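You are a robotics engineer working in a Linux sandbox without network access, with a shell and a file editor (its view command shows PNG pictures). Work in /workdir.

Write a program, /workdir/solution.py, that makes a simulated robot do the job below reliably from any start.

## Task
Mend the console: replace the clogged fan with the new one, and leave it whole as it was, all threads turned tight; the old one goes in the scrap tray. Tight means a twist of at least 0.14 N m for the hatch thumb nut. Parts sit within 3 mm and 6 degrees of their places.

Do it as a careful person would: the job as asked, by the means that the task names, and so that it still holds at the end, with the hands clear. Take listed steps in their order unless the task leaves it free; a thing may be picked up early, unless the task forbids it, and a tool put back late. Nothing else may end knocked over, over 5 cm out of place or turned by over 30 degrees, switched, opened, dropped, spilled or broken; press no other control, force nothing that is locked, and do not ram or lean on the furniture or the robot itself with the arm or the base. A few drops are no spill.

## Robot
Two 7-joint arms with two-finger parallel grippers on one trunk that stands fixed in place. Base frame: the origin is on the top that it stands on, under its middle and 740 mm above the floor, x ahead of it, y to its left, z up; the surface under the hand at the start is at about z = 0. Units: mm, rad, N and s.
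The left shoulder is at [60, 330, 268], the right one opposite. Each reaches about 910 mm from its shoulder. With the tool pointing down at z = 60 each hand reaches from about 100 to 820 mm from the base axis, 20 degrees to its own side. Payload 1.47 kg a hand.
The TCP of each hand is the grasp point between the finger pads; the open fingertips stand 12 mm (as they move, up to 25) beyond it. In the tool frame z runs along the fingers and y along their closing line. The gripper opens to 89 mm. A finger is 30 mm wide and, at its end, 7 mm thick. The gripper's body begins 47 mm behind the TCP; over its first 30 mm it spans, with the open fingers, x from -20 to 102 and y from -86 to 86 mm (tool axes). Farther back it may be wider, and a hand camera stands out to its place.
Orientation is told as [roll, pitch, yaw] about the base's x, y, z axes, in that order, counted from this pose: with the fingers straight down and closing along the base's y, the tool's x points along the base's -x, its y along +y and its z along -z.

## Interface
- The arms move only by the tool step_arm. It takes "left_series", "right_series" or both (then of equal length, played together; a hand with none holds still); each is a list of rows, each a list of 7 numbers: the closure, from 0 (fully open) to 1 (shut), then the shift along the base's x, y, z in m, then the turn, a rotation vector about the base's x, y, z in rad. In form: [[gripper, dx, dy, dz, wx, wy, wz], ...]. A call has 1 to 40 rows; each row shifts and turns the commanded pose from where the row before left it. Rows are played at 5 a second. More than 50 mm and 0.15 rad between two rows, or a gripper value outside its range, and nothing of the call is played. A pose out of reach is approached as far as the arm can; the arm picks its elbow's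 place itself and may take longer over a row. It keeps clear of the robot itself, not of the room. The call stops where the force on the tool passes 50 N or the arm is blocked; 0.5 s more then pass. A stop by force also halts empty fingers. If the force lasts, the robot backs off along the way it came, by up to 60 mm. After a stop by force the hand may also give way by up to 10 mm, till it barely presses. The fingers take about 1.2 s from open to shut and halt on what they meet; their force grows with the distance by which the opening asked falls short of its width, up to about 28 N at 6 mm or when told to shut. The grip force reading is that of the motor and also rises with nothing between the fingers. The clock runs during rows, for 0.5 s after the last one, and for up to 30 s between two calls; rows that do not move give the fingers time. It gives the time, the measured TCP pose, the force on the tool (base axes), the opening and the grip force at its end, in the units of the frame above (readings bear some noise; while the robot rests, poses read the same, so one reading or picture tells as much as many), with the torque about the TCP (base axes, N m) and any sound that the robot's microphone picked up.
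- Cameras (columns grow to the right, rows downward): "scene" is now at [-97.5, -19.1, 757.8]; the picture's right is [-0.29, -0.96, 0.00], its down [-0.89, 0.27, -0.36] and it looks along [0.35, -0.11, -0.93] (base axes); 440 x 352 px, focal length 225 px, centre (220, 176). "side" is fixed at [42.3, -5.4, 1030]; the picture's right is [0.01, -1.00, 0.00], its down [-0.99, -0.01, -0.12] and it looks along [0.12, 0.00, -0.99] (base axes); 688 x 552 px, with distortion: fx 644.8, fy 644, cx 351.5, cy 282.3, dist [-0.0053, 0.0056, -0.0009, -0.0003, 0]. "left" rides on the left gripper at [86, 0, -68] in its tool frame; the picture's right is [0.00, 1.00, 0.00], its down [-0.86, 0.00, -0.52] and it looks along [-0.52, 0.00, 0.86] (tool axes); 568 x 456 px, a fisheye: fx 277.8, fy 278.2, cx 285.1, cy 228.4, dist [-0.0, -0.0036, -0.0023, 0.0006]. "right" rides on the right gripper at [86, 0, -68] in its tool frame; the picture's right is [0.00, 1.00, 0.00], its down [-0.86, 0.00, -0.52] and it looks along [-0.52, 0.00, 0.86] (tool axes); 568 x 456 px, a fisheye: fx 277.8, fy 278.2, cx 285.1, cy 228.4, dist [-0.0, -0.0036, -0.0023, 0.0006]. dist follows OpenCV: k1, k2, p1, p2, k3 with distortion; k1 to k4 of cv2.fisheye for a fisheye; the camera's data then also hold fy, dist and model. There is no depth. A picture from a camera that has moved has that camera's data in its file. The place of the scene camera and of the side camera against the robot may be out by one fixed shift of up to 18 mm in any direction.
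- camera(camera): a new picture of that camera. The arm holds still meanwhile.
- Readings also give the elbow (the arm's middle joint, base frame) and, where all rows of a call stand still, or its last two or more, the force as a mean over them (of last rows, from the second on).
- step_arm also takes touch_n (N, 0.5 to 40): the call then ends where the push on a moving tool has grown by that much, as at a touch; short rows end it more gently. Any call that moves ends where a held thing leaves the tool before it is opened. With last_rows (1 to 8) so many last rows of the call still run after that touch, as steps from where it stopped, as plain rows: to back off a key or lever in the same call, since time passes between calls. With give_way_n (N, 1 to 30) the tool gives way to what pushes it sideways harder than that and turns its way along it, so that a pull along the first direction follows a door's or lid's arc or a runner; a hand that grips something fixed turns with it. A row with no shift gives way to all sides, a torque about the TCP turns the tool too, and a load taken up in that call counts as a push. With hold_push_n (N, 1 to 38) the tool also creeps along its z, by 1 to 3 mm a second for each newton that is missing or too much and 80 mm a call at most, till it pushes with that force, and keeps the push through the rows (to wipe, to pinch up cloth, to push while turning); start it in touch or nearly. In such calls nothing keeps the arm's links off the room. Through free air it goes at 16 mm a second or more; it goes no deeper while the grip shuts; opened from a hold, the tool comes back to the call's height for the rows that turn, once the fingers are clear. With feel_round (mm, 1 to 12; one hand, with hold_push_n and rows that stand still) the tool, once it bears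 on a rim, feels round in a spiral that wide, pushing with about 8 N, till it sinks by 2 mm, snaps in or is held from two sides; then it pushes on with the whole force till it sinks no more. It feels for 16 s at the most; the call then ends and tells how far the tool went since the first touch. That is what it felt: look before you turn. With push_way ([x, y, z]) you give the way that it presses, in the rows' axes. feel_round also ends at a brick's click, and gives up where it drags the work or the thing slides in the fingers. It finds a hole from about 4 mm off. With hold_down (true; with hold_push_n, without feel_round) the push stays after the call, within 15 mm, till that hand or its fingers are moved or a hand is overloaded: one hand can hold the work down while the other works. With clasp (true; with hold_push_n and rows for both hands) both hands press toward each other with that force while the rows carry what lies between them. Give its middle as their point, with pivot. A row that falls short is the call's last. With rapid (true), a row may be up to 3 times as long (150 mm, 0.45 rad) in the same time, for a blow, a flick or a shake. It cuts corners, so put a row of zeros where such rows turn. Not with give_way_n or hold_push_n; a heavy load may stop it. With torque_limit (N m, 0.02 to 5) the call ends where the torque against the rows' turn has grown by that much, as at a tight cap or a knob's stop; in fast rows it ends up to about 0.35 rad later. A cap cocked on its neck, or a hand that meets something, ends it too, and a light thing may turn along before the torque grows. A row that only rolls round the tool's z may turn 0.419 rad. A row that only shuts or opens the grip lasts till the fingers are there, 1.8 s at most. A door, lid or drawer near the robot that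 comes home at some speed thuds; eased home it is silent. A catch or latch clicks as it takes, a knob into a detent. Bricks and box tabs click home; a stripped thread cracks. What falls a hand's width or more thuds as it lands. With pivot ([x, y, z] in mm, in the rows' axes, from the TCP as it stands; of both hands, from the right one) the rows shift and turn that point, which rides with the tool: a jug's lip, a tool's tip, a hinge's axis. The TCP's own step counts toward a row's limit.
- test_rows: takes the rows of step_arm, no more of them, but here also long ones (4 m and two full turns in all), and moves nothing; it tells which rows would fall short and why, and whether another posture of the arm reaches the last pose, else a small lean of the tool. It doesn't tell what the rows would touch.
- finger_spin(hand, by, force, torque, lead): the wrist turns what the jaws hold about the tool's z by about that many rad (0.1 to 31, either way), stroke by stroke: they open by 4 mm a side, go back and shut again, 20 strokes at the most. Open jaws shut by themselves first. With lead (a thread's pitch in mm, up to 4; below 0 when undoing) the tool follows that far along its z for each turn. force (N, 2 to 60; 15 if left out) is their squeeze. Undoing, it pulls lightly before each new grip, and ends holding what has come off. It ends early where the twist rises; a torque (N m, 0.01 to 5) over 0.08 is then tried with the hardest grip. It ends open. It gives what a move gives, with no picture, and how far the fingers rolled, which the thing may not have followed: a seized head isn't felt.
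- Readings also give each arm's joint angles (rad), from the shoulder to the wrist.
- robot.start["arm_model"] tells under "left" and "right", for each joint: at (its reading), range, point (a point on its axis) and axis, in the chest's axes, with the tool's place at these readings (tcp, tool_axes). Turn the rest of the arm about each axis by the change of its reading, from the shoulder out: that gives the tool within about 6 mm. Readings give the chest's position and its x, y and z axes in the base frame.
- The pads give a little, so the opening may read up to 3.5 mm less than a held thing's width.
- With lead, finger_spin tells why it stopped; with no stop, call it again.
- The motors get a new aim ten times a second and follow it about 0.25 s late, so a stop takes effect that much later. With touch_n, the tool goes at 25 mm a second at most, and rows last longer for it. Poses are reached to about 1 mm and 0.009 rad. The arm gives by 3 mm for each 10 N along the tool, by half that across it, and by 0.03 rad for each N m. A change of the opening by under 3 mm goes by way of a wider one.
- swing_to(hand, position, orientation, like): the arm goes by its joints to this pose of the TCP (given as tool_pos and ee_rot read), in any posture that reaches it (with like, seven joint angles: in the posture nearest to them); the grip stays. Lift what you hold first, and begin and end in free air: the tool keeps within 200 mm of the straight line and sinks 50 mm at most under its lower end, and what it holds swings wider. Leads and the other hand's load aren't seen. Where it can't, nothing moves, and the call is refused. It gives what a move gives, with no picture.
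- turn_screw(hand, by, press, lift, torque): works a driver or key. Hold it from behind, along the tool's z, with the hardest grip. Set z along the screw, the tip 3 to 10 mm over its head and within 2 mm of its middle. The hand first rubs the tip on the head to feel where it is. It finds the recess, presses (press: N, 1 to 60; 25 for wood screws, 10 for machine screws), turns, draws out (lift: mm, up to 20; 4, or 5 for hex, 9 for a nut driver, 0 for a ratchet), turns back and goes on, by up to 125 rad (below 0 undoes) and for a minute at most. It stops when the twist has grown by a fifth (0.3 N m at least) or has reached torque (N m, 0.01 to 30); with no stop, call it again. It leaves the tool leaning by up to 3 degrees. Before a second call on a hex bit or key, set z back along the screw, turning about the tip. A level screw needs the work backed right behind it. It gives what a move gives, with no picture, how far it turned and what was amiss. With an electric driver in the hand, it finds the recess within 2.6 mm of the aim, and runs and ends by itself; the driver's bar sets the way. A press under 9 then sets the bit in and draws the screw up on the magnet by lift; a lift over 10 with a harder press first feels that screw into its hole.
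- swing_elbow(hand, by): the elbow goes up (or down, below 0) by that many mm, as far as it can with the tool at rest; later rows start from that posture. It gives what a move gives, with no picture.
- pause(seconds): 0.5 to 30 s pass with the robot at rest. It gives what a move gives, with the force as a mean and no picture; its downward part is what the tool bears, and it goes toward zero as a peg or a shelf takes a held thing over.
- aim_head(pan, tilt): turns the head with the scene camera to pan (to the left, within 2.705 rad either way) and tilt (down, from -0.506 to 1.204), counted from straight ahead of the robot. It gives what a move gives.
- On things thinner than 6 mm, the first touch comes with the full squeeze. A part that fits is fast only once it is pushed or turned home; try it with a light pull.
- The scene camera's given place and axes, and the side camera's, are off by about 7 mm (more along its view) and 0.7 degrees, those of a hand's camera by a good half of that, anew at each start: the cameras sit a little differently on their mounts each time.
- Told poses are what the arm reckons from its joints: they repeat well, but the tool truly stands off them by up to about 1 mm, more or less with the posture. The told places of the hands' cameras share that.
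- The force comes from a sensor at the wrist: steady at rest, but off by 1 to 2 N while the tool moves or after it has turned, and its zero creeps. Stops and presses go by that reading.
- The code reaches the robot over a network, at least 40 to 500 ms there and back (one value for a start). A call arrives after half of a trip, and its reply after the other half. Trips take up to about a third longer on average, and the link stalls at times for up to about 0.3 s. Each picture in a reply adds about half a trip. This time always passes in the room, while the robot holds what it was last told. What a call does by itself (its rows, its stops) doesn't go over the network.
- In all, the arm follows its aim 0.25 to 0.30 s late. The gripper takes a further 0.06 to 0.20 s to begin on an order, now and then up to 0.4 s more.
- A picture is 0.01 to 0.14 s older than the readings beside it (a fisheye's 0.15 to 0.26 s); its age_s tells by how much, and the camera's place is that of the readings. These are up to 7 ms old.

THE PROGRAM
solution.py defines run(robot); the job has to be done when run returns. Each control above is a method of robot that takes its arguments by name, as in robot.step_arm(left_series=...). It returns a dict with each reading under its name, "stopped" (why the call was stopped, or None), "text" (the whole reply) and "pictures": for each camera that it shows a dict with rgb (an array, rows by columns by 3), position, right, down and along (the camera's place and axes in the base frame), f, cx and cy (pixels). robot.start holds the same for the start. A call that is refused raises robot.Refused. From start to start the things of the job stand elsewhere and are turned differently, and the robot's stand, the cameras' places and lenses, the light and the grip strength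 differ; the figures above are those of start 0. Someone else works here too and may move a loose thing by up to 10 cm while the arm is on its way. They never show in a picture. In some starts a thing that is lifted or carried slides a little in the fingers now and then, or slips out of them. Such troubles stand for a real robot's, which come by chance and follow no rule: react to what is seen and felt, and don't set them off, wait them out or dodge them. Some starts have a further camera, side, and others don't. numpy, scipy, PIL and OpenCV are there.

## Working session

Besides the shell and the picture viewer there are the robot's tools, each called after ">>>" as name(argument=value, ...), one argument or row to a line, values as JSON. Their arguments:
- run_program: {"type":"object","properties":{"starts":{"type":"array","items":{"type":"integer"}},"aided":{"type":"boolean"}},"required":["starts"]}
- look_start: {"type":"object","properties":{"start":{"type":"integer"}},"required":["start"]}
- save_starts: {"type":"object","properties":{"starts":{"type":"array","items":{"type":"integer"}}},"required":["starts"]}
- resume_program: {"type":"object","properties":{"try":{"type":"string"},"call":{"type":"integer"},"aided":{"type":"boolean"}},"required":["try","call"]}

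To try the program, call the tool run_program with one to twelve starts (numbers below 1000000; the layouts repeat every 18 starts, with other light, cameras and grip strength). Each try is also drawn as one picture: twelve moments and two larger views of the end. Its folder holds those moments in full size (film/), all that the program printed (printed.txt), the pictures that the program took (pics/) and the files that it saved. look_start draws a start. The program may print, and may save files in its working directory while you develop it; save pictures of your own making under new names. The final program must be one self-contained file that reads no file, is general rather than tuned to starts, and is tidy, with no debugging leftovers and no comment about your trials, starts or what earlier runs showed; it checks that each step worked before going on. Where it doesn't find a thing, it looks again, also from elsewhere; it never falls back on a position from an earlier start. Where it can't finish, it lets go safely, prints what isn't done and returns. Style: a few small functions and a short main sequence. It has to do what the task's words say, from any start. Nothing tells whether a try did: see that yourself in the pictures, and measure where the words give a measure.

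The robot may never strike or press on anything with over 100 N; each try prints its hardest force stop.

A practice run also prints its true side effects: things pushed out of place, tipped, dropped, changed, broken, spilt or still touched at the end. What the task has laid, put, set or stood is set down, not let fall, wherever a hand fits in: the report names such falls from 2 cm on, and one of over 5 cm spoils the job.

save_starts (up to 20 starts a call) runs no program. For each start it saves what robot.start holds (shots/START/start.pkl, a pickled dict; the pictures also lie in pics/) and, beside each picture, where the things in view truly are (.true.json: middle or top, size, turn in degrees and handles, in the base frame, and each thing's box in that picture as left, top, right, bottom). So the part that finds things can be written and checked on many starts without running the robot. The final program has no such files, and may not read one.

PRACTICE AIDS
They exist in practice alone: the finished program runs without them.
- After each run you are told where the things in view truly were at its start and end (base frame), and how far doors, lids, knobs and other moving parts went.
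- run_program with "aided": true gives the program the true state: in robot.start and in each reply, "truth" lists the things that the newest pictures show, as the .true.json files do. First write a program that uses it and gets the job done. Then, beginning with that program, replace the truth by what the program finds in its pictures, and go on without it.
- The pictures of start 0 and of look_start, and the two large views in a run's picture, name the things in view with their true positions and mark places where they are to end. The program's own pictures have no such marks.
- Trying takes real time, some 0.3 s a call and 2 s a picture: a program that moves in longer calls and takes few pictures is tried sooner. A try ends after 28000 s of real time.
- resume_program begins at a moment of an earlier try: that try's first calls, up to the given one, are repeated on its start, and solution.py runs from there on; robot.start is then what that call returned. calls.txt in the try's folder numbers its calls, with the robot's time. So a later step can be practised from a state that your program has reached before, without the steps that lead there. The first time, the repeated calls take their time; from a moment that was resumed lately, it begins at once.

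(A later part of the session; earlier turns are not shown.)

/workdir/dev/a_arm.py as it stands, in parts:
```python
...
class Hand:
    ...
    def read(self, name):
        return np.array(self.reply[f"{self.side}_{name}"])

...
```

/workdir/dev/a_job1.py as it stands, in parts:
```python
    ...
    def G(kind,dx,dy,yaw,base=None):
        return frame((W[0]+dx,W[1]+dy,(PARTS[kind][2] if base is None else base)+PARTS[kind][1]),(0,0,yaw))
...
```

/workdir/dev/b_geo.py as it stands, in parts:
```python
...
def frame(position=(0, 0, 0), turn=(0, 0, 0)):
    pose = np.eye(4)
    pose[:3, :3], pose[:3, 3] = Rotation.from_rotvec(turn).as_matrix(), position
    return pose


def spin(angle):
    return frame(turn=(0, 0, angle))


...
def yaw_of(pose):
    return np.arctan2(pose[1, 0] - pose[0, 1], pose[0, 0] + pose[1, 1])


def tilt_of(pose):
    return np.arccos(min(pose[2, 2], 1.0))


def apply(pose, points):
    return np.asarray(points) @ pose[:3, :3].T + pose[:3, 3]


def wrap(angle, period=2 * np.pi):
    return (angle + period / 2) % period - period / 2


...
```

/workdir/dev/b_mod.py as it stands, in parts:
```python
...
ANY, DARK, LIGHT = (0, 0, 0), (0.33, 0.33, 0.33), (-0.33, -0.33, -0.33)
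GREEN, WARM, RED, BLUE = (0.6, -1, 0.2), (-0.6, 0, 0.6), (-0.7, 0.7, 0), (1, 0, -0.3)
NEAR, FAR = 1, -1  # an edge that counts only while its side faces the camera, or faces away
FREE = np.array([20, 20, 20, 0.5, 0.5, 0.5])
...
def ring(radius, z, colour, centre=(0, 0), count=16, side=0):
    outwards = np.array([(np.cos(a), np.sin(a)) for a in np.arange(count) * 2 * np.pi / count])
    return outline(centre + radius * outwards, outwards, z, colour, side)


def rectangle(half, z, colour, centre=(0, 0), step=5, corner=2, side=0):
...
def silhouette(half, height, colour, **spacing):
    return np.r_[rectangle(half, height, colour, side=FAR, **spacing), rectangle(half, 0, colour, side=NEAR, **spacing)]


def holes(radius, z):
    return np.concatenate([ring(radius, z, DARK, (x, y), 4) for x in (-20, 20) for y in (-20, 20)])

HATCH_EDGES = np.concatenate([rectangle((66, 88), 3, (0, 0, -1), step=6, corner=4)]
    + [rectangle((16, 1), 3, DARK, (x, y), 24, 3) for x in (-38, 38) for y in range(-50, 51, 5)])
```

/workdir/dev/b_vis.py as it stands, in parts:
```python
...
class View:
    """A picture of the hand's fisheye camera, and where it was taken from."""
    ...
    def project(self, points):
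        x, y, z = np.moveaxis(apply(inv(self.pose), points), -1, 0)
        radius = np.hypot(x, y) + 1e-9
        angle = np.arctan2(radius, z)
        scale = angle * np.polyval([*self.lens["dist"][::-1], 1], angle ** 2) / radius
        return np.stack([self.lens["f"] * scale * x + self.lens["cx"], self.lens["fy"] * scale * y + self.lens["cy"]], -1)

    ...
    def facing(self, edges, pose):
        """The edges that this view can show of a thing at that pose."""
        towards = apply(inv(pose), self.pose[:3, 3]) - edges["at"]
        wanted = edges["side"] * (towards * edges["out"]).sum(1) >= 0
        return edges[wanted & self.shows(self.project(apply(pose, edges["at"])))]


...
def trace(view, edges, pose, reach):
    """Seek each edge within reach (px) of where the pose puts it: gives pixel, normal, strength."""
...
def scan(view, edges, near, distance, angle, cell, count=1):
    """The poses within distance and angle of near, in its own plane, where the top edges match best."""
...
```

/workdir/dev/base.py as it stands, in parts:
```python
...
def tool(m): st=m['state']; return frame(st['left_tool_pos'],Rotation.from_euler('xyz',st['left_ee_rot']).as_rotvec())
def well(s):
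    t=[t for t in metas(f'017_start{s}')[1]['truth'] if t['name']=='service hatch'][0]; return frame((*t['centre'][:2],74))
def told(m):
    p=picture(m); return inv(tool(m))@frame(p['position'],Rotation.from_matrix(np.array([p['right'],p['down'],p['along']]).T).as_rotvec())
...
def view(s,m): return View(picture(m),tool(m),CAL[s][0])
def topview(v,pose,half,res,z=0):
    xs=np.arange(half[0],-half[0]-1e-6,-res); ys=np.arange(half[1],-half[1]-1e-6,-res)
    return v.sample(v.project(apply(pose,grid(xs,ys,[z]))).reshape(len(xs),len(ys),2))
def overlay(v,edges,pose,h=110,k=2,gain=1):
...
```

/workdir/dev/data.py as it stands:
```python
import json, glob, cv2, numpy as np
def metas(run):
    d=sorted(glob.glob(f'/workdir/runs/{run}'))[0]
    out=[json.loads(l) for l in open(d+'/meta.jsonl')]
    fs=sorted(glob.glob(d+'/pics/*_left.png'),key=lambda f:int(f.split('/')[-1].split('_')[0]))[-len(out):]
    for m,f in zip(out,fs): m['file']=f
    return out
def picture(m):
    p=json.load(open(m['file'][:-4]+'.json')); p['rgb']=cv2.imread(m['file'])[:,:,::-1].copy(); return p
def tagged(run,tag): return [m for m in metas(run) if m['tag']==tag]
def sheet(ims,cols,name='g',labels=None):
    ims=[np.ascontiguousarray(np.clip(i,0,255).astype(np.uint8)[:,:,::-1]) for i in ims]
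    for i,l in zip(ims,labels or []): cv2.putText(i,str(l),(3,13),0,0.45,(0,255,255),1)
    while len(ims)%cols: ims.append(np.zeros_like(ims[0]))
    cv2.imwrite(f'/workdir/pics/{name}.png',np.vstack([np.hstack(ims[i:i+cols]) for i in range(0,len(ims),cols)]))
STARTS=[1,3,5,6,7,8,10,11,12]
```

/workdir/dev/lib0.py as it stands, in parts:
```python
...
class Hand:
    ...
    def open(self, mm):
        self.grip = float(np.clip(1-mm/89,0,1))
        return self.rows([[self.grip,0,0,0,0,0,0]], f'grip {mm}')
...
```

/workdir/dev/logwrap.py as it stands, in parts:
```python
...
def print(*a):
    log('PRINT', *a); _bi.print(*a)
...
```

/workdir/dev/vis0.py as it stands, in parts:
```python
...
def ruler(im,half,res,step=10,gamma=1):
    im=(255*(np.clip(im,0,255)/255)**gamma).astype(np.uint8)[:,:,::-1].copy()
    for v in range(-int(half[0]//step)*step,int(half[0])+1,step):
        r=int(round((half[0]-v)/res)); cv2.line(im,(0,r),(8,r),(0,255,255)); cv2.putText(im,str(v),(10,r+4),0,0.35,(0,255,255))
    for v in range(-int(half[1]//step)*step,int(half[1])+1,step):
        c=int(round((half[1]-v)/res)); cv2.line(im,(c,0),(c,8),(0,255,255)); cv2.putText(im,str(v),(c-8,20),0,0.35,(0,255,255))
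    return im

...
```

View /workdir/pics/g.png

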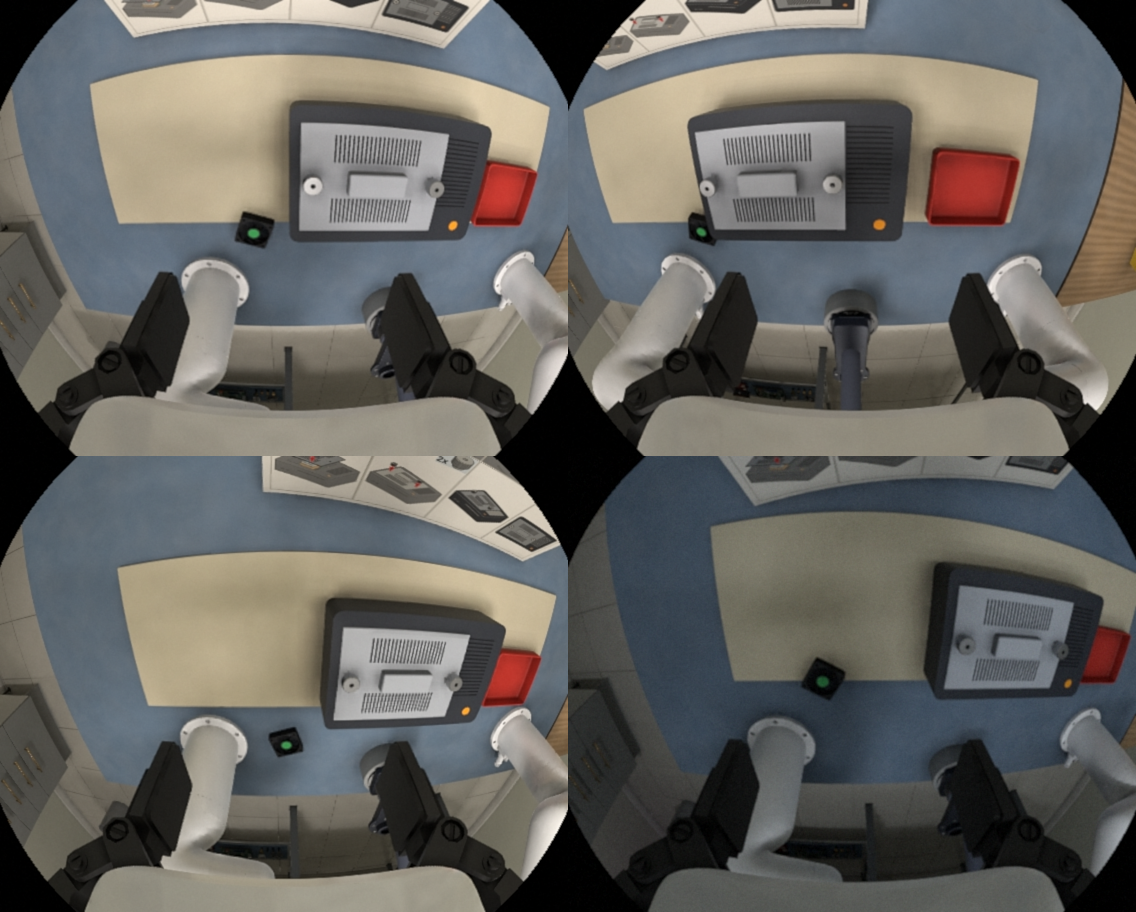

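```bash
cd /workdir/dev; cat > t5.py <<'E'
from base import *
ms=metas('017_start10')
def crop(m): 
    im=picture(m)['rgb'][90:380,130:440]; return 255*(im/255)**0.75
want=['hover nut','gripped nut','hover hatch','hover filter','hover duct','hover old fan','hover new fan','lifted new fan','over seat fan','over seat duct','over seat filter','over seat hatch','over seat nut','put nut','put duct','put filter']
ims=[];L=[]
for t in want:
    c=[m for m in ms if m['tag']==t]
    if c: ims.append(crop(c[0])); L.append(t)
sheet(ims,4,labels=L)
E
python3 t5.py
```

```text
(no output)
```

View /workdir/pics/g.png

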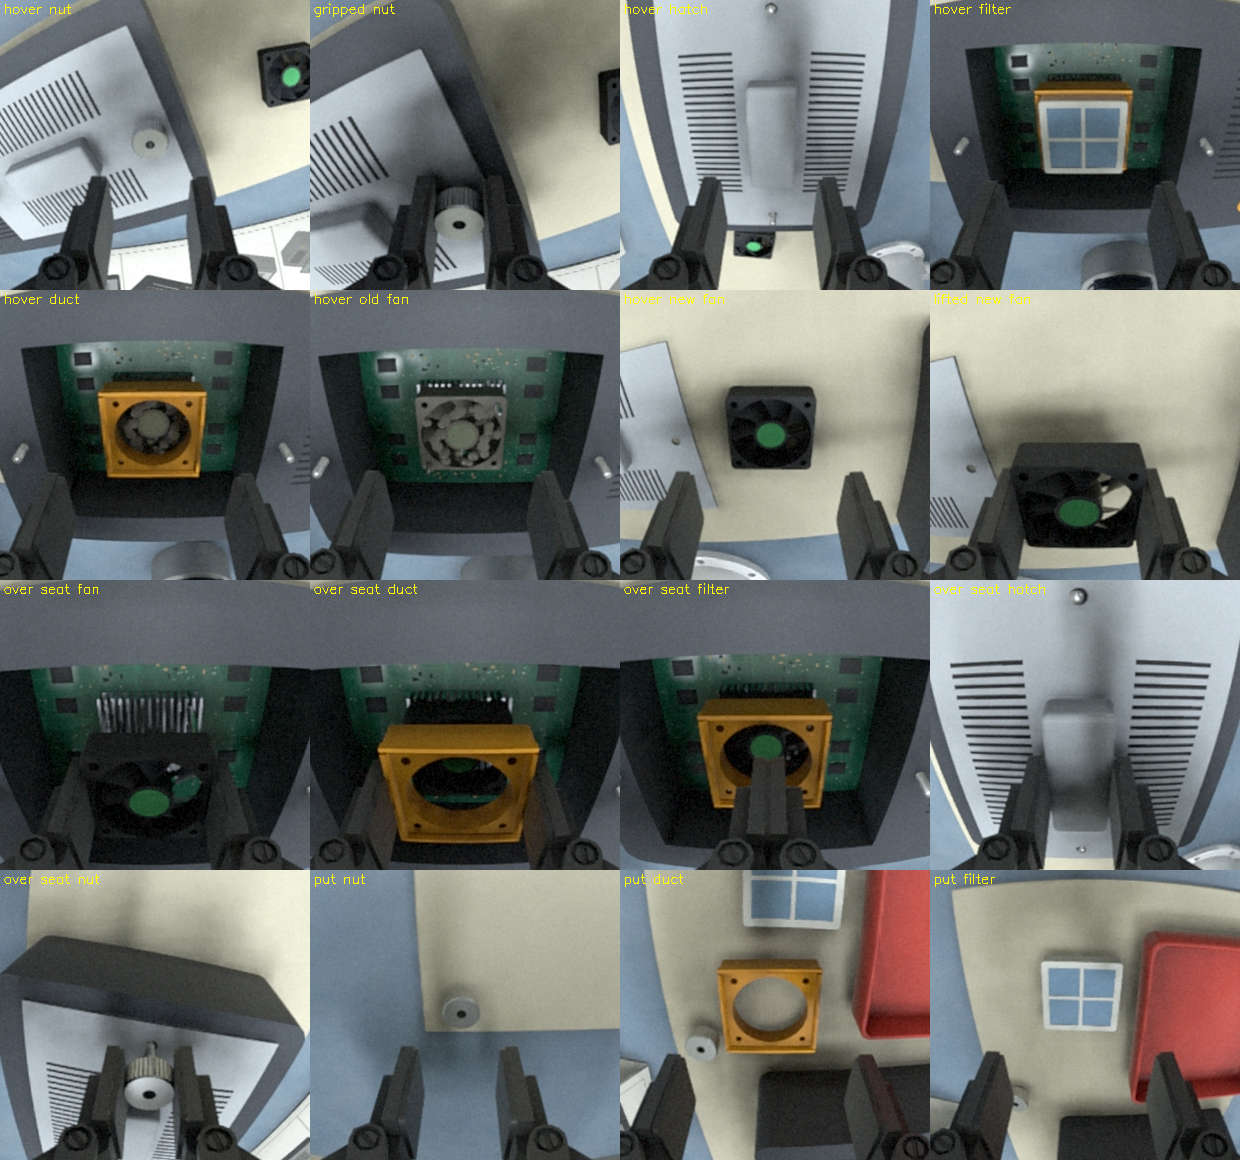

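```bash
cd /workdir/dev; cat > t6.py <<'E'
from base import *
from vis0 import ruler
def tpose(t,h):
    return frame((t['centre'][0],t['centre'][1],t['foot_top_z'][0]),(0,0,np.radians(t['yaw'])))
ims=[]
s=10
ms=metas(f'017_start{s}')
for tag,name,z,half in (('put duct','orange air duct',16,36),('put filter','dust filter',12,36),('hover new fan','new fan',15,36),('hover old fan','clogged fan',15,36),('put duct','orange air duct',12,36),('hover nut','hatch thumb nut',17,36)):
    m=[m for m in ms if m['tag']==tag][0]; v=view(s,m)
    t=min([t for t in m['truth'] if t['name']==name],key=lambda t:norm(np.array(t['centre'][:2])-tool(m)[:2,3]))
    print(t)
    ims.append(ruler(topview(v,tpose(t,0),(half,half),0.18,z),(half,half),0.18,gamma=.55)[:,:,::-1])
sheet(ims,3)
E
python3 t6.py; sed -n '/def ruler/,/^def /p' vis0.py | head -20
```

```text
{'name': 'orange air duct', 'centre': [312.0, -171.0, 14.0], 'size': [57.0, 57.0, 16.0], 'yaw': 180.0, 'tilt': 0, 'foot_top_z': [6.0, 22.0]}
{'name': 'dust filter', 'centre': [299.0, -246.0, 12.0], 'size': [50.0, 50.0, 12.0], 'yaw': 178.0, 'tilt': 0, 'foot_top_z': [6.0, 18.0]}
{'name': 'new fan', 'centre': [262.0, 239.0, 14.0], 'size': [50.0, 50.0, 15.0], 'yaw': -97.0, 'tilt': 0, 'foot_top_z': [6.0, 21.0]}
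{'name': 'clogged fan', 'centre': [237.0, 45.0, 42.0], 'size': [50.0, 50.0, 15.0], 'yaw': -90.0, 'tilt': 0, 'foot_top_z': [34.0, 49.0]}
{'name': 'orange air duct', 'centre': [312.0, -171.0, 14.0], 'size': [57.0, 57.0, 16.0], 'yaw': 180.0, 'tilt': 0, 'foot_top_z': [6.0, 22.0]}
{'name': 'hatch thumb nut', 'centre': [237.0, 120.0, 85.0], 'size': [22.0, 22.0, 17.0], 'yaw': -90.0, 'tilt': 0, 'foot_top_z': [77.0, 94.0]}
def ruler(im,half,res,step=10,gamma=1):
    im=(255*(np.clip(im,0,255)/255)**gamma).astype(np.uint8)[:,:,::-1].copy()
    for v in range(-int(half[0]//step)*step,int(half[0])+1,step):
        r=int(round((half[0]-v)/res)); cv2.line(im,(0,r),(8,r),(0,255,255)); cv2.putText(im,str(v),(10,r+4),0,0.35,(0,255,255))
    for v in range(-int(half[1]//step)*step,int(half[1])+1,step):
        c=int(round((half[1]-v)/res)); cv2.line(im,(c,0),(c,8),(0,255,255)); cv2.putText(im,str(v),(c-8,20),0,0.35,(0,255,255))
    return im

LUM=np.array([1,1,1])/3
def line(a,b,z,towards,colour,step=3.0,trim=1.0):
```

View /workdir/pics/g.png

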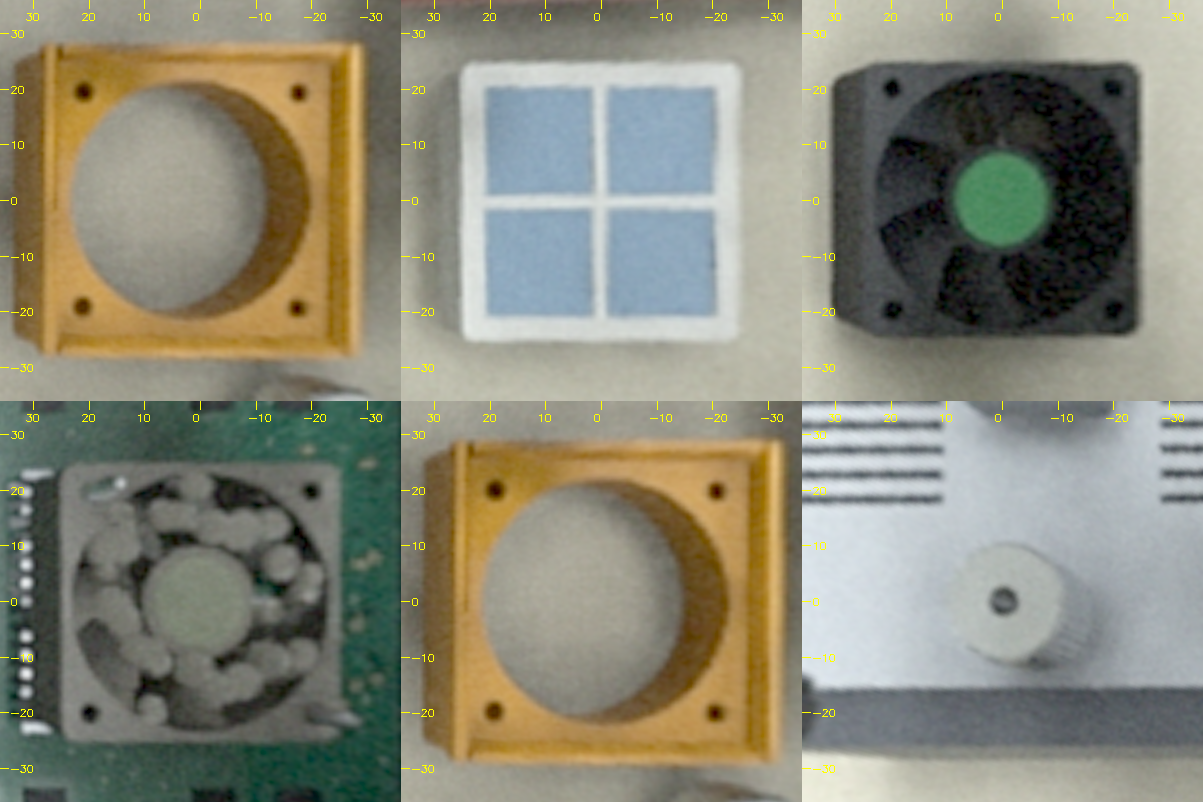

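```bash
cd /workdir/dev; python3 - <<'E'
s=open('b_mod.py').read()
s=s[:s.index('HATCH_EDGES')]
s+='''
@dataclass(eq=False)
class Thing:
    name: str
    half: tuple          # half its length and half its width
    height: float
    edges: list
    period: float = np.pi / 2   # the turn after which it looks the same
    grip: tuple = None   # its width between the fingers, and the TCP's height over its underside
    seat: np.ndarray = None     # its place in the console's frame
    pose: np.ndarray = None

    def __post_init__(self):
        self.edges = np.concatenate(self.edges)


def negative(colour):
    return tuple(-c for c in colour)


def make_console():
    """Its origin is the middle of the fan well's mouth."""
    vents = [rectangle((1, 25), 0, DARK, (x, -115), 22, 3) for x in range(-30, 61, 6)]
    return Thing("console", (85, 160), 0, [rectangle((57.5, 64), 0, DARK, step=6, corner=4), ring(7.8, 0, WARM, (-60, -130)),
                 rectangle((84.6, 129.5), 0, ANY, (0, -30), 12, 18, FAR), *vents], 2 * np.pi)

def make_nut():
    return Thing("nut", (11, 11), 17, [ring(2.6, 17, DARK, count=8), ring(10.8, 17, ANY, count=20), ring(10.8, 0, ANY, side=NEAR)], 0, (22, 26.5))

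K = dict(
console=make_console(),
nut=make_nut(),
hatch=Thing("hatch", (88, 66), 19, [rectangle((88, 66), 3, (0, 0, -1), step=6, corner=4)]
    + [rectangle((1, 16), 3, DARK, (x, y), 24, 3) for y in (-38, 38) for x in range(-50, 51, 5)], np.pi, (28, 29.5)),
filter=Thing("filter", (25, 25), 12, [rectangle((9.9, 9.9), 12, BLUE, (x, y), 4) for x in (-11.1, 11.1) for y in (-11.1, 11.1)], grip=(50, 28.1)),
duct=Thing("duct", (28.6, 28.6), 16, [silhouette((28.6, 28.6), 16, WARM, step=4), holes(1.9, 12), ring(22.3, 12, negative(WARM), count=24, side=NEAR)], grip=(57.2, 23.6)),
new=Thing("new fan", (25, 25), 15, [silhouette((25, 25), 15, DARK, step=4, corner=4), ring(8.1, 15, GREEN, count=24)], grip=(50, 24.6)),
old=Thing("old fan", (25, 25), 15, [rectangle((25, 25), 15, ANY, step=4, corner=4), ring(23, 15, DARK, count=24), ring(10, 15, LIGHT), holes(1.9, 15)], grip=(50, 24.6)),
tray=Thing("tray", (55, 65), 28, [silhouette((55, 65), 28, RED, step=8, corner=10)], np.pi),
board=Thing("board", (120, 380), 6, [rectangle((120, 380), 6, WARM, step=12, corner=4)], np.pi),
)
'''
open('b_mod.py','w').write(s)
E
cat > t7.py <<'E'
from base import *
import collections
NAMES={'nut':'hatch thumb nut','hatch':'service hatch','filter':'dust filter','duct':'orange air duct','new':'new fan','old':'clogged fan'}
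REST=np.array([20,20,0.1,0.002,0.002,0.5])
def tpose(k,t):
    z=t['centre'][2]-K[k].height/2
    for lv in (0,6,10,34,49,61,74,77):
        if abs(z-lv)<=1.01: z=lv
    return frame((t['centre'][0],t['centre'][1],z),(0,0,np.radians(t['yaw'])))
def cases(k,prefix,starts=STARTS):
    for s in starts:
        for m in metas(f'017_start{s}'):
            if m['tag'].startswith(prefix):
                c=[t for t in m['truth'] if t['name']==NAMES[k]]
                if not c: continue
                t=min(c,key=lambda t:norm(np.array(t['centre'][:2])-tool(m)[:2,3]))
                if norm(np.array(t['centre'][:2])-tool(m)[:2,3])<40: yield s,m,t
if __name__=='__main__':
  rng=np.random.default_rng(0)
  for k,prefix in (('nut','hover nut'),('hatch','hover hatch'),('filter','hover filter'),('duct','hover duct'),('new','hover new'),('old','hover old')):
    if len(sys.argv)>1 and k not in sys.argv: continue
    th=K[k]; out=[]; ims=[]; L=[]
    for s,m,t in cases(k,prefix):
        v=view(s,m); T=tpose(k,t); near=T@frame((*rng.uniform(-8,8,2),0),(0,0,rng.uniform(-.1,.1))); t0=time.time()
        g=scan(v,th.edges,near,14,0.15 if th.period else 0,1)[0]
        p,sc=fit(v,th.edges,g,REST); q,sq=fit(v,th.edges,g,FREE)
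        out.append([s,T[2,3],*(p-T)[:2,3],np.degrees(wrap(yaw_of(p)-yaw_of(T),th.period or 1e-9)),sc,*(q-p)[:3,3],np.degrees(tilt_of(q)),sq,time.time()-t0])
        ims.append(overlay(v,th.edges,p,h=70 if k!='hatch' else 140,k=1.5 if k!='hatch' else .75)); L.append(f'{s} {sc:.2f}')
    out=np.array(out); print(k,len(out),'cols: s z | dx dy dyaw score | free dx dy dz tilt score | t')
    print(' med',np.median(np.abs(out),0)); print(' max',np.abs(out).max(0)); print(' min',np.abs(out).min(0))
    for r in out:
        if norm(r[2:4])>1.5 or r[5]<0.5 or abs(r[8])>3: print('    ',r)
    sheet(ims[:24],6,name=k,labels=L)
E
python3 t7.py
```

```text
nut 38 cols: s z | dx dy dyaw score | free dx dy dz tilt score | t
 med [7.   6.   0.41 0.37 0.   0.54 0.76 3.05 6.64 4.72 0.51 0.09]
 max [12.   77.    3.48  3.29  0.    0.72  8.38  9.59 12.13 12.35  0.67  0.14]
 min [1.   6.   0.02 0.01 0.   0.24 0.   0.13 0.02 0.74 0.3  0.08]
     [ 1.   77.   -0.09  0.57 -0.    0.53 -8.38  2.79 12.13  7.7   0.39  0.14]
     [ 1.   77.   -0.32  0.59 -0.    0.69 -4.36  2.35  7.03  2.73  0.5   0.09]
     [ 1.    6.   -0.6   0.34 -0.    0.62  0.97 -5.1   8.66  3.55  0.5   0.09]
     [ 1.    6.   -0.75  0.36  0.    0.54 -0.25 -6.02  9.41  2.15  0.35  0.09]
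     [ 1.    6.    0.6   0.07 -0.    0.37  1.08 -9.5  10.87 12.05  0.55  0.1 ]
     [ 3.   77.    0.02  0.16 -0.    0.51 -3.26  1.53  4.95  1.69  0.44  0.09]
     [ 3.    6.   -0.49 -0.73 -0.    0.59 -1.22 -5.26  8.61  4.31  0.38  0.08]
     [ 3.    6.    0.09 -0.54  0.    0.29 -0.26 -7.95  8.11  9.34  0.6   0.08]
     [ 5.    6.   -1.04  0.08  0.    0.65 -0.28 -5.82  9.18  3.    0.49  0.08]
     [ 5.    6.   -0.69 -0.21  0.    0.58 -0.97 -4.06  6.67  3.74  0.52  0.09]
     [ 5.    6.    0.23  0.39 -0.    0.33  0.25 -6.87  7.26  8.4   0.55  0.1 ]
     [ 6.   77.   -0.81  0.27  0.    0.72 -4.88 -0.16  6.74  2.34  0.63  0.09]
     [ 6.    6.   -0.22  0.4   0.    0.24  0.01 -8.27  9.36  9.13  0.55  0.09]
     [ 7.   77.   -0.04 -0.09  0.    0.49 -3.52  0.49  2.3   6.44  0.49  0.11]
     [ 7.    6.   -0.22 -0.48  0.    0.52  0.63 -4.53  6.45  2.91  0.5   0.08]
     [ 7.    6.   -0.9  -0.44  0.    0.42 -0.37 -5.79  6.52  7.35  0.46  0.1 ]
     [ 8.   77.   -0.43 -0.25 -0.    0.54 -2.74  1.69  3.7   4.35  0.52  0.08]
     [ 8.   77.    0.1  -0.05 -0.    0.6  -4.31  4.36  8.97  6.35  0.3   0.1 ]
     [ 8.    6.    0.25  0.04 -0.    0.39  1.99 -4.26  6.61  5.89  0.41  0.09]
     [ 8.    6.    0.73 -0.04  0.    0.24  0.54 -9.59 10.3  12.35  0.5   0.1 ]
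     [10.   77.   -0.19 -0.1   0.    0.47 -0.79  0.13 -0.54  4.    0.52  0.11]
     [10.    6.    0.09 -0.01  0.    0.48 -0.41 -3.31  3.48  5.17  0.5   0.09]
     [11.   77.    3.48  0.18 -0.    0.51 -6.5   1.86 10.21  2.19  0.39  0.09]
     [11.   77.    3.   -0.75  0.    0.67 -2.02  2.29  3.01  4.7   0.63  0.09]
     [11.    6.   -0.39  3.29  0.    0.5  -0.57 -5.14  7.66  3.09  0.51  0.09]
     [11.    6.   -1.14  2.36  0.    0.34  0.   -5.62  6.49  5.82  0.43  0.1 ]
     [12.   77.   -0.77 -0.59 -0.    0.55 -5.46 -1.03  7.22  7.77  0.44  0.1 ]
     [12.   77.   -0.33 -0.26  0.    0.66 -4.57  4.18  7.86  6.85  0.44  0.09]
     [12.    6.   -0.35 -0.85 -0.    0.38  0.73 -6.74  8.01  9.05  0.49  0.09]
hatch 18 cols: s z | dx dy dyaw score | free dx dy dz tilt score | t
 med [ 7.   40.    0.34  0.41  0.15  0.91  0.06  0.09  0.2   0.34  0.91  0.2 ]
 max [12.   74.    1.31  3.21  0.61  0.95  0.75  0.56  1.26  1.04  0.95  0.25]
 min [1.   6.   0.02 0.03 0.   0.73 0.   0.   0.01 0.09 0.76 0.17]
     [11.   74.    0.12  2.93 -0.15  0.95 -0.18 -0.09  0.19  0.94  0.94  0.21]
     [11.    6.   -0.26  3.21 -0.61  0.89 -0.24 -0.   -0.01  1.04  0.89  0.2 ]
filter 18 cols: s z | dx dy dyaw score | free dx dy dz tilt score | t
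 med [ 7.   33.5   0.29  0.19  0.2   1.    0.28  0.19  1.29  0.43  1.    0.06]
 max [12.   61.    2.23  2.66  0.51  1.    1.03  1.16  1.99  2.19  1.    0.07]
 min [1.   6.   0.03 0.01 0.05 1.   0.   0.01 0.35 0.1  1.   0.05]
     [11.   61.   -2.23 -1.21 -0.16  1.   -0.25  0.08 -0.35  0.5   1.    0.06]
     [11.    6.   -0.16  2.66 -0.51  1.    0.41  0.28 -0.71  2.19  1.    0.07]
duct 18 cols: s z | dx dy dyaw score | free dx dy dz tilt score | t
 med [ 7.   27.5   0.54  0.52  0.39  0.61  0.69  0.61  3.2   2.07  0.77  0.14]
 max [12.   49.    1.65  3.23  2.91  0.9   4.41  1.02  6.31  4.    0.9   0.16]
 min [1.   6.   0.19 0.08 0.04 0.37 0.01 0.01 1.26 0.48 0.53 0.12]
     [ 1.   49.    1.65 -0.36  2.79  0.37 -3.19  0.67 -5.8   3.22  0.53  0.16]
     [ 3.   49.    0.61  0.65 -0.24  0.4  -0.61  0.29 -1.81  1.06  0.58  0.13]
     [ 5.   49.    1.53  0.12  2.49  0.45 -2.85 -0.28 -4.7   2.77  0.65  0.15]
     [ 6.   49.    0.65 -0.47  1.31  0.51 -4.03  0.86 -6.31  4.    0.61  0.14]
     [ 7.   49.    1.56  0.37  1.01  0.45 -4.41 -0.02 -5.45  1.62  0.66  0.15]
     [ 7.    6.    0.19 -0.08  0.13  0.77  0.64  1.02 -3.2   2.46  0.82  0.13]
     [ 8.   49.    1.31  0.51 -2.91  0.38 -4.03 -0.76 -6.14  0.48  0.73  0.13]
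     [10.   49.    1.1   0.53  2.68  0.42 -2.85  0.01 -4.57  1.7   0.61  0.14]
     [10.    6.    0.44  0.79 -0.23  0.71  0.35  0.69 -3.19  2.35  0.81  0.13]
     [11.   49.   -1.22 -0.99  2.64  0.42 -4.12 -0.58 -6.05  0.68  0.72  0.15]
     [11.    6.   -0.67  3.23 -0.48  0.9  -0.33  0.28 -2.39  2.34  0.87  0.14]
     [12.   49.   -0.36 -0.65  0.15  0.49 -2.23  0.89 -5.54  2.24  0.65  0.16]
new 4 cols: s z | dx dy dyaw score | free dx dy dz tilt score | t
 med [9.   6.   0.46 0.15 0.13 0.91 0.24 0.06 0.39 0.79 0.93 0.1 ]
 max [12.    6.    0.9   0.3   0.57  0.94  0.69  0.54  1.21  1.41  0.99  0.1 ]
 min [5.   6.   0.12 0.06 0.   0.84 0.13 0.01 0.25 0.41 0.9  0.09]
old 9 cols: s z | dx dy dyaw score | free dx dy dz tilt score | t
 med [ 7.   34.    0.25  0.19  0.19  0.89  0.43  0.04  0.8   0.33  0.9   0.11]
 max [12.   34.    2.11  1.48  0.46  0.92  0.73  0.19  1.13  0.99  0.92  0.12]
 min [ 1.   34.    0.    0.02  0.04  0.85  0.23  0.01  0.42  0.18  0.85  0.1 ]
     [11.   34.   -2.11 -1.48 -0.17  0.89  0.73  0.19  1.13  0.99  0.9   0.11]
```

```bash
cd /workdir/pics; python3 -c "
import cv2,numpy as np
a=cv2.imread('nut.png');b=cv2.imread('duct.png')
cv2.imwrite('g.png',np.vstack([a[:630],b[:420]]))"
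```

```text
(no output)
```

View /workdir/pics/g.png

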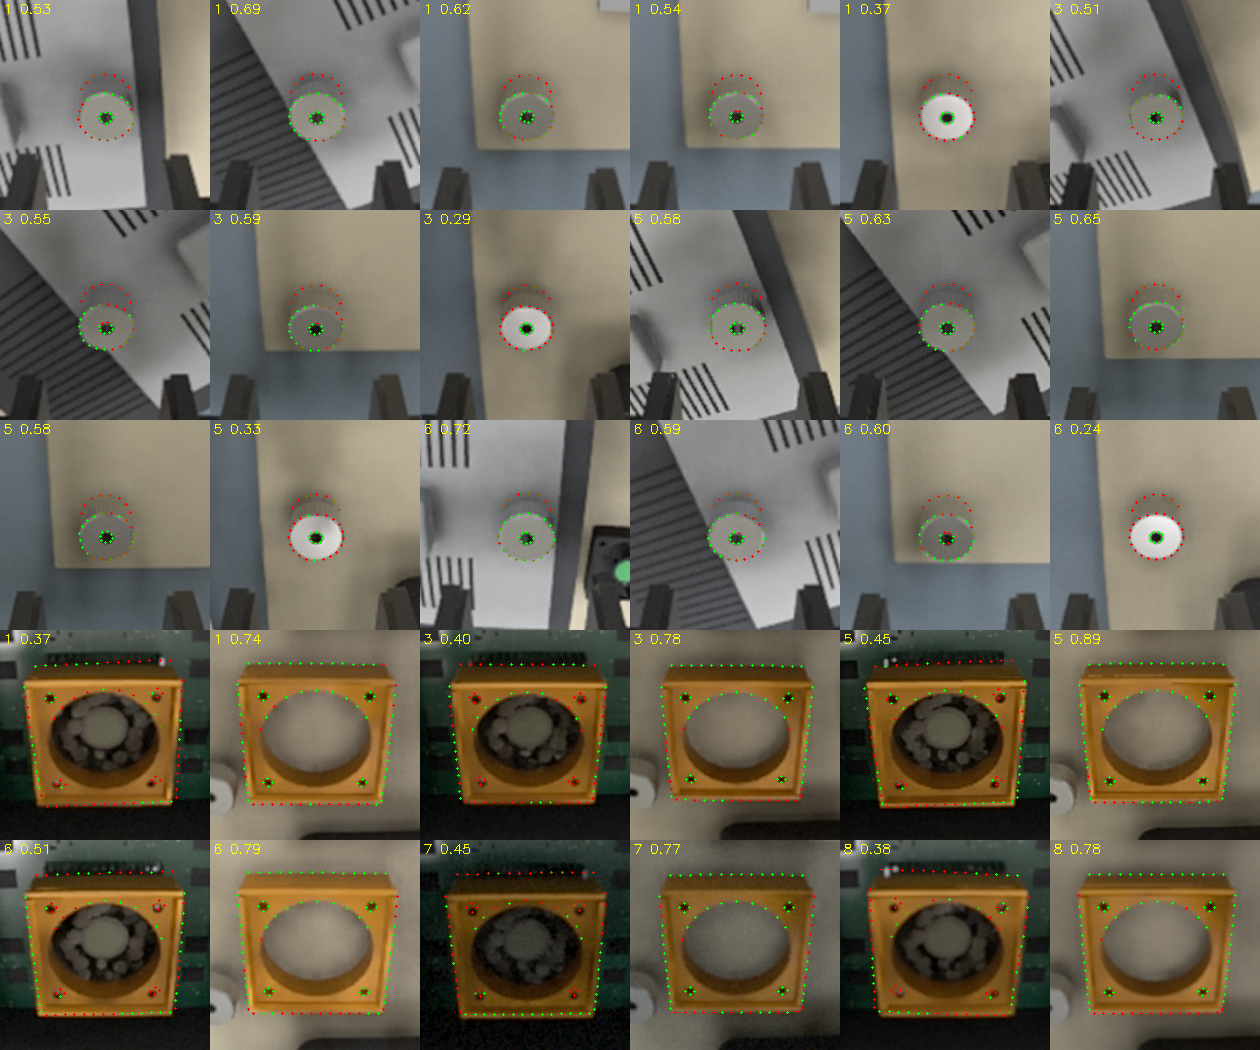

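```bash
cd /workdir/dev; cat > t8.py <<'E'
from t7 import *
def groups(k,prefix,G,starts=[1,3,5,6,7,8,10,12],reach=3,zsel=None):
    res=collections.defaultdict(list)
    for s,m,t in cases(k,prefix,starts):
        v=view(s,m); T=tpose(k,t)
        if zsel is not None and not zsel(T[2,3]): continue
        p,sc=fit(v,K[k].edges,T,np.array([.4,.4,.1,.002,.002,.005]),reaches=(2,1))
        for name,e in G.items():
            e=v.facing(e,p)
            if not len(e): continue
            px,n,st=trace(v,e,p,reach); p0=v.project(apply(p,e['at'])); p1=v.project(apply(p,e['at']+e['out']))
            d=((px-p0)*n).sum(1)/((p1-p0)*n).sum(1)
            if (st>.5).any(): res[name].append((np.median(d[st>.5]),st.mean()))
    for n,r in res.items(): r=np.array(r); print(k,prefix,n,'n',len(r),'off %.2f sd %.2f str %.2f'%(np.median(r[:,0]),r[:,0].std(),r[:,1].mean()))
if __name__=='__main__':
  for z in (lambda z:z<20,lambda z:z>20):
    groups('nut','hover nut',dict(hole=ring(2.6,17,DARK),topN=ring(10.8,17,ANY,count=32,side=NEAR),topF=ring(10.8,17,ANY,count=32,side=FAR),base=ring(10.8,0,ANY,count=32,side=NEAR)),zsel=z)
    groups('duct','hover duct',dict(far=rectangle((28.6,28.6),16,WARM,side=FAR),near=rectangle((28.6,28.6),0,WARM,side=NEAR),neartop=rectangle((28.6,28.6),16,LIGHT,side=NEAR),holes=holes(1.9,12),bore=ring(22.3,12,negative(WARM),count=24,side=NEAR),borefar=ring(22.3,12,DARK,count=24,side=FAR)),zsel=z)
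    groups('filter','hover filter',dict(p=K['filter'].edges,far=rectangle((25,25),12,LIGHT,side=FAR)),zsel=z)
    print()
  groups('new','hover new',dict(far=rectangle((25,25),15,DARK,side=FAR),near=rectangle((25,25),0,DARK,side=NEAR),label=ring(8.1,15,GREEN),ap=ring(23,15,DARK),holes=holes(1.9,15)))
  groups('old','hover old',dict(far=rectangle((25,25),15,ANY,side=FAR),neartop=rectangle((25,25),15,ANY,side=NEAR),hub=ring(10,15,LIGHT),ap=ring(23,15,DARK),holes=holes(1.9,15)))
E
python3 t8.py
```

```text
nut hover nut hole n 18 off -0.08 sd 0.13 str 1.00
nut hover nut topN n 18 off 0.07 sd 0.47 str 0.84
nut hover nut topF n 18 off -0.33 sd 0.36 str 0.80
nut hover nut base n 7 off 0.25 sd 1.03 str 0.38
duct hover duct far n 8 off -0.38 sd 0.08 str 1.00
duct hover duct near n 8 off -0.18 sd 0.08 str 1.00
duct hover duct neartop n 8 off 0.23 sd 0.12 str 1.00
duct hover duct holes n 8 off -0.11 sd 0.05 str 1.00
duct hover duct bore n 8 off 0.15 sd 0.04 str 1.00
duct hover duct borefar n 8 off -0.05 sd 0.15 str 1.00
filter hover filter p n 8 off -0.09 sd 0.04 str 1.00
filter hover filter far n 8 off 0.06 sd 0.02 str 1.00

nut hover nut hole n 16 off -0.00 sd 0.10 str 1.00
nut hover nut topN n 16 off 0.00 sd 0.14 str 0.89
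nut hover nut topF n 15 off -0.26 sd 0.27 str 0.55
nut hover nut base n 10 off -0.23 sd 0.92 str 0.34
duct hover duct far n 8 off -0.32 sd 0.33 str 1.00
duct hover duct near n 8 off 0.09 sd 0.20 str 1.00
duct hover duct neartop n 8 off 0.65 sd 0.40 str 1.00
duct hover duct holes n 8 off -0.29 sd 0.26 str 1.00
duct hover duct bore n 8 off 0.15 sd 0.35 str 1.00
duct hover duct borefar n 8 off -0.18 sd 0.43 str 1.00
filter hover filter p n 8 off -0.06 sd 0.05 str 1.00
filter hover filter far n 8 off 0.21 sd 0.06 str 1.00

new hover new far n 4 off -0.18 sd 0.09 str 1.00
new hover new near n 4 off -0.09 sd 0.16 str 1.00
new hover new label n 4 off 0.01 sd 0.08 str 1.00
new hover new ap n 4 off 0.38 sd 0.07 str 0.99
new hover new holes n 4 off -0.13 sd 0.09 str 1.00
old hover old far n 8 off 0.11 sd 0.04 str 1.00
old hover old neartop n 8 off -0.01 sd 0.04 str 1.00
old hover old hub n 8 off 0.01 sd 0.05 str 0.92
old hover old ap n 8 off 0.24 sd 0.08 str 0.88
old hover old holes n 8 off -0.23 sd 0.09 str 0.94
```

```bash
cd /workdir/dev; python3 - <<'E'
s=open('b_mod.py').read()
s=s.replace("silhouette((28.6, 28.6), 16, WARM, step=4), holes(1.9, 12), ring(22.3, 12, negative(WARM), count=24, side=NEAR)","silhouette((28.3, 28.3), 16, WARM, step=4), holes(1.8, 12), ring(22.4, 12, negative(WARM), count=24, side=NEAR), ring(22.3, 12, DARK, count=24, side=FAR)")
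s=s.replace("ring(2.6, 17, DARK, count=8), ring(10.8, 17, ANY, count=20), ring(10.8, 0, ANY, side=NEAR)","ring(2.6, 17, DARK, count=12), ring(10.6, 17, ANY, count=24)")
s=s.replace("rectangle((9.9, 9.9), 12, BLUE","rectangle((9.8, 9.8), 12, BLUE").replace("ring(8.1, 15, GREEN, count=24)]","ring(8.1, 15, GREEN, count=24), holes(1.8, 15)]").replace("ring(23, 15, DARK, count=24), ring(10, 15, LIGHT), holes(1.9, 15)","ring(23.2, 15, DARK, count=24), ring(10, 15, LIGHT), holes(1.8, 15)")
open('b_mod.py','w').write(s)
E
cat > t9.py <<'E'
from base import *
E=K['hatch'].edges
for s in (11,10,7):
    ms=metas(f'017_start{s}'); W=well(s)@spin(np.pi/2)
    cal=[m for m in ms if m['tag']=='calib'][:3]+[m for m in ms if m['tag']=='survey'][:2]
    NOM=told(cal[1])
    for m in cal:
        v=View(picture(m),tool(m),NOM)
        for g in scan(v,E,W,14,0.06,1,3):
            p,sc=fit(v,E,g,FREE); print(s,m['tag'],(g-W)[:2,3],(p-W)[:3,3],'%.2f'%sc)
        print()
E
python3 t9.py
```

```text
11 calib [0. 3.] [ 2.04  4.51 -4.74] 0.98
11 calib [ 0. 13.] [ 2.02 14.51 -4.82] 0.78
11 calib [  0. -11.] [  2.04 -10.49  -4.65] 0.74

11 calib [-3. -2.] [-4.21  0.51 -5.05] 0.99
11 calib [-3.  8.] [-4.21 10.57 -5.12] 0.79

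11 calib [2. 2.] [ 0.39  0.01 -5.03] 0.81
11 calib [ 2. -8.] [ 0.41 -9.98 -5.05] 0.81
11 calib [ 2. 12.] [ 0.37 10.02 -4.92] 0.74

11 survey [2. 0.] [-0.78 -2.96 -5.29] 0.99
11 survey [ 2. 10.] [-0.94  6.89 -5.54] 0.78
11 survey [  1. -10.] [ -0.91 -13.19  -5.67] 0.79

11 survey [ 1. -4.] [-1.06 -3.29 -5.01] 0.99
11 survey [ 1. 11.] [-1.37 11.83 -5.64] 0.75

10 calib [ 3. -1.] [ 1.51 -1.03  2.32] 0.98
10 calib [ 3. 14.] [ 1.48 13.97  2.31] 0.74

10 calib [1. 3.] [1.23 1.69 2.44] 0.99
10 calib [13.  3.] [15.53  1.69  2.56] 0.47

10 calib [-3.  0.] [-1.69  0.68  2.61] 0.98

10 survey [-3.  0.] [-0.89  1.99  3.56] 0.99

10 survey [-3.  3.] [-1.1   2.09  3.61] 0.99

7 calib [2. 0.] [ 1.85  0.27 -0.1 ] 0.98

7 calib [0. 2.] [-0.51  2.11 -0.04] 0.99

7 calib [-2. -1.] [-2.02 -0.81 -0.46] 0.99
7 calib [-2. 14.] [-2.01 14.16 -0.56] 0.75

7 survey [-3.  1.] [-2.49  1.64  0.63] 0.91
7 survey [-3. 11.] [-2.62 11.32  0.18] 0.72

7 survey [-2.  1.] [-1.92  1.37  0.6 ] 0.99
```

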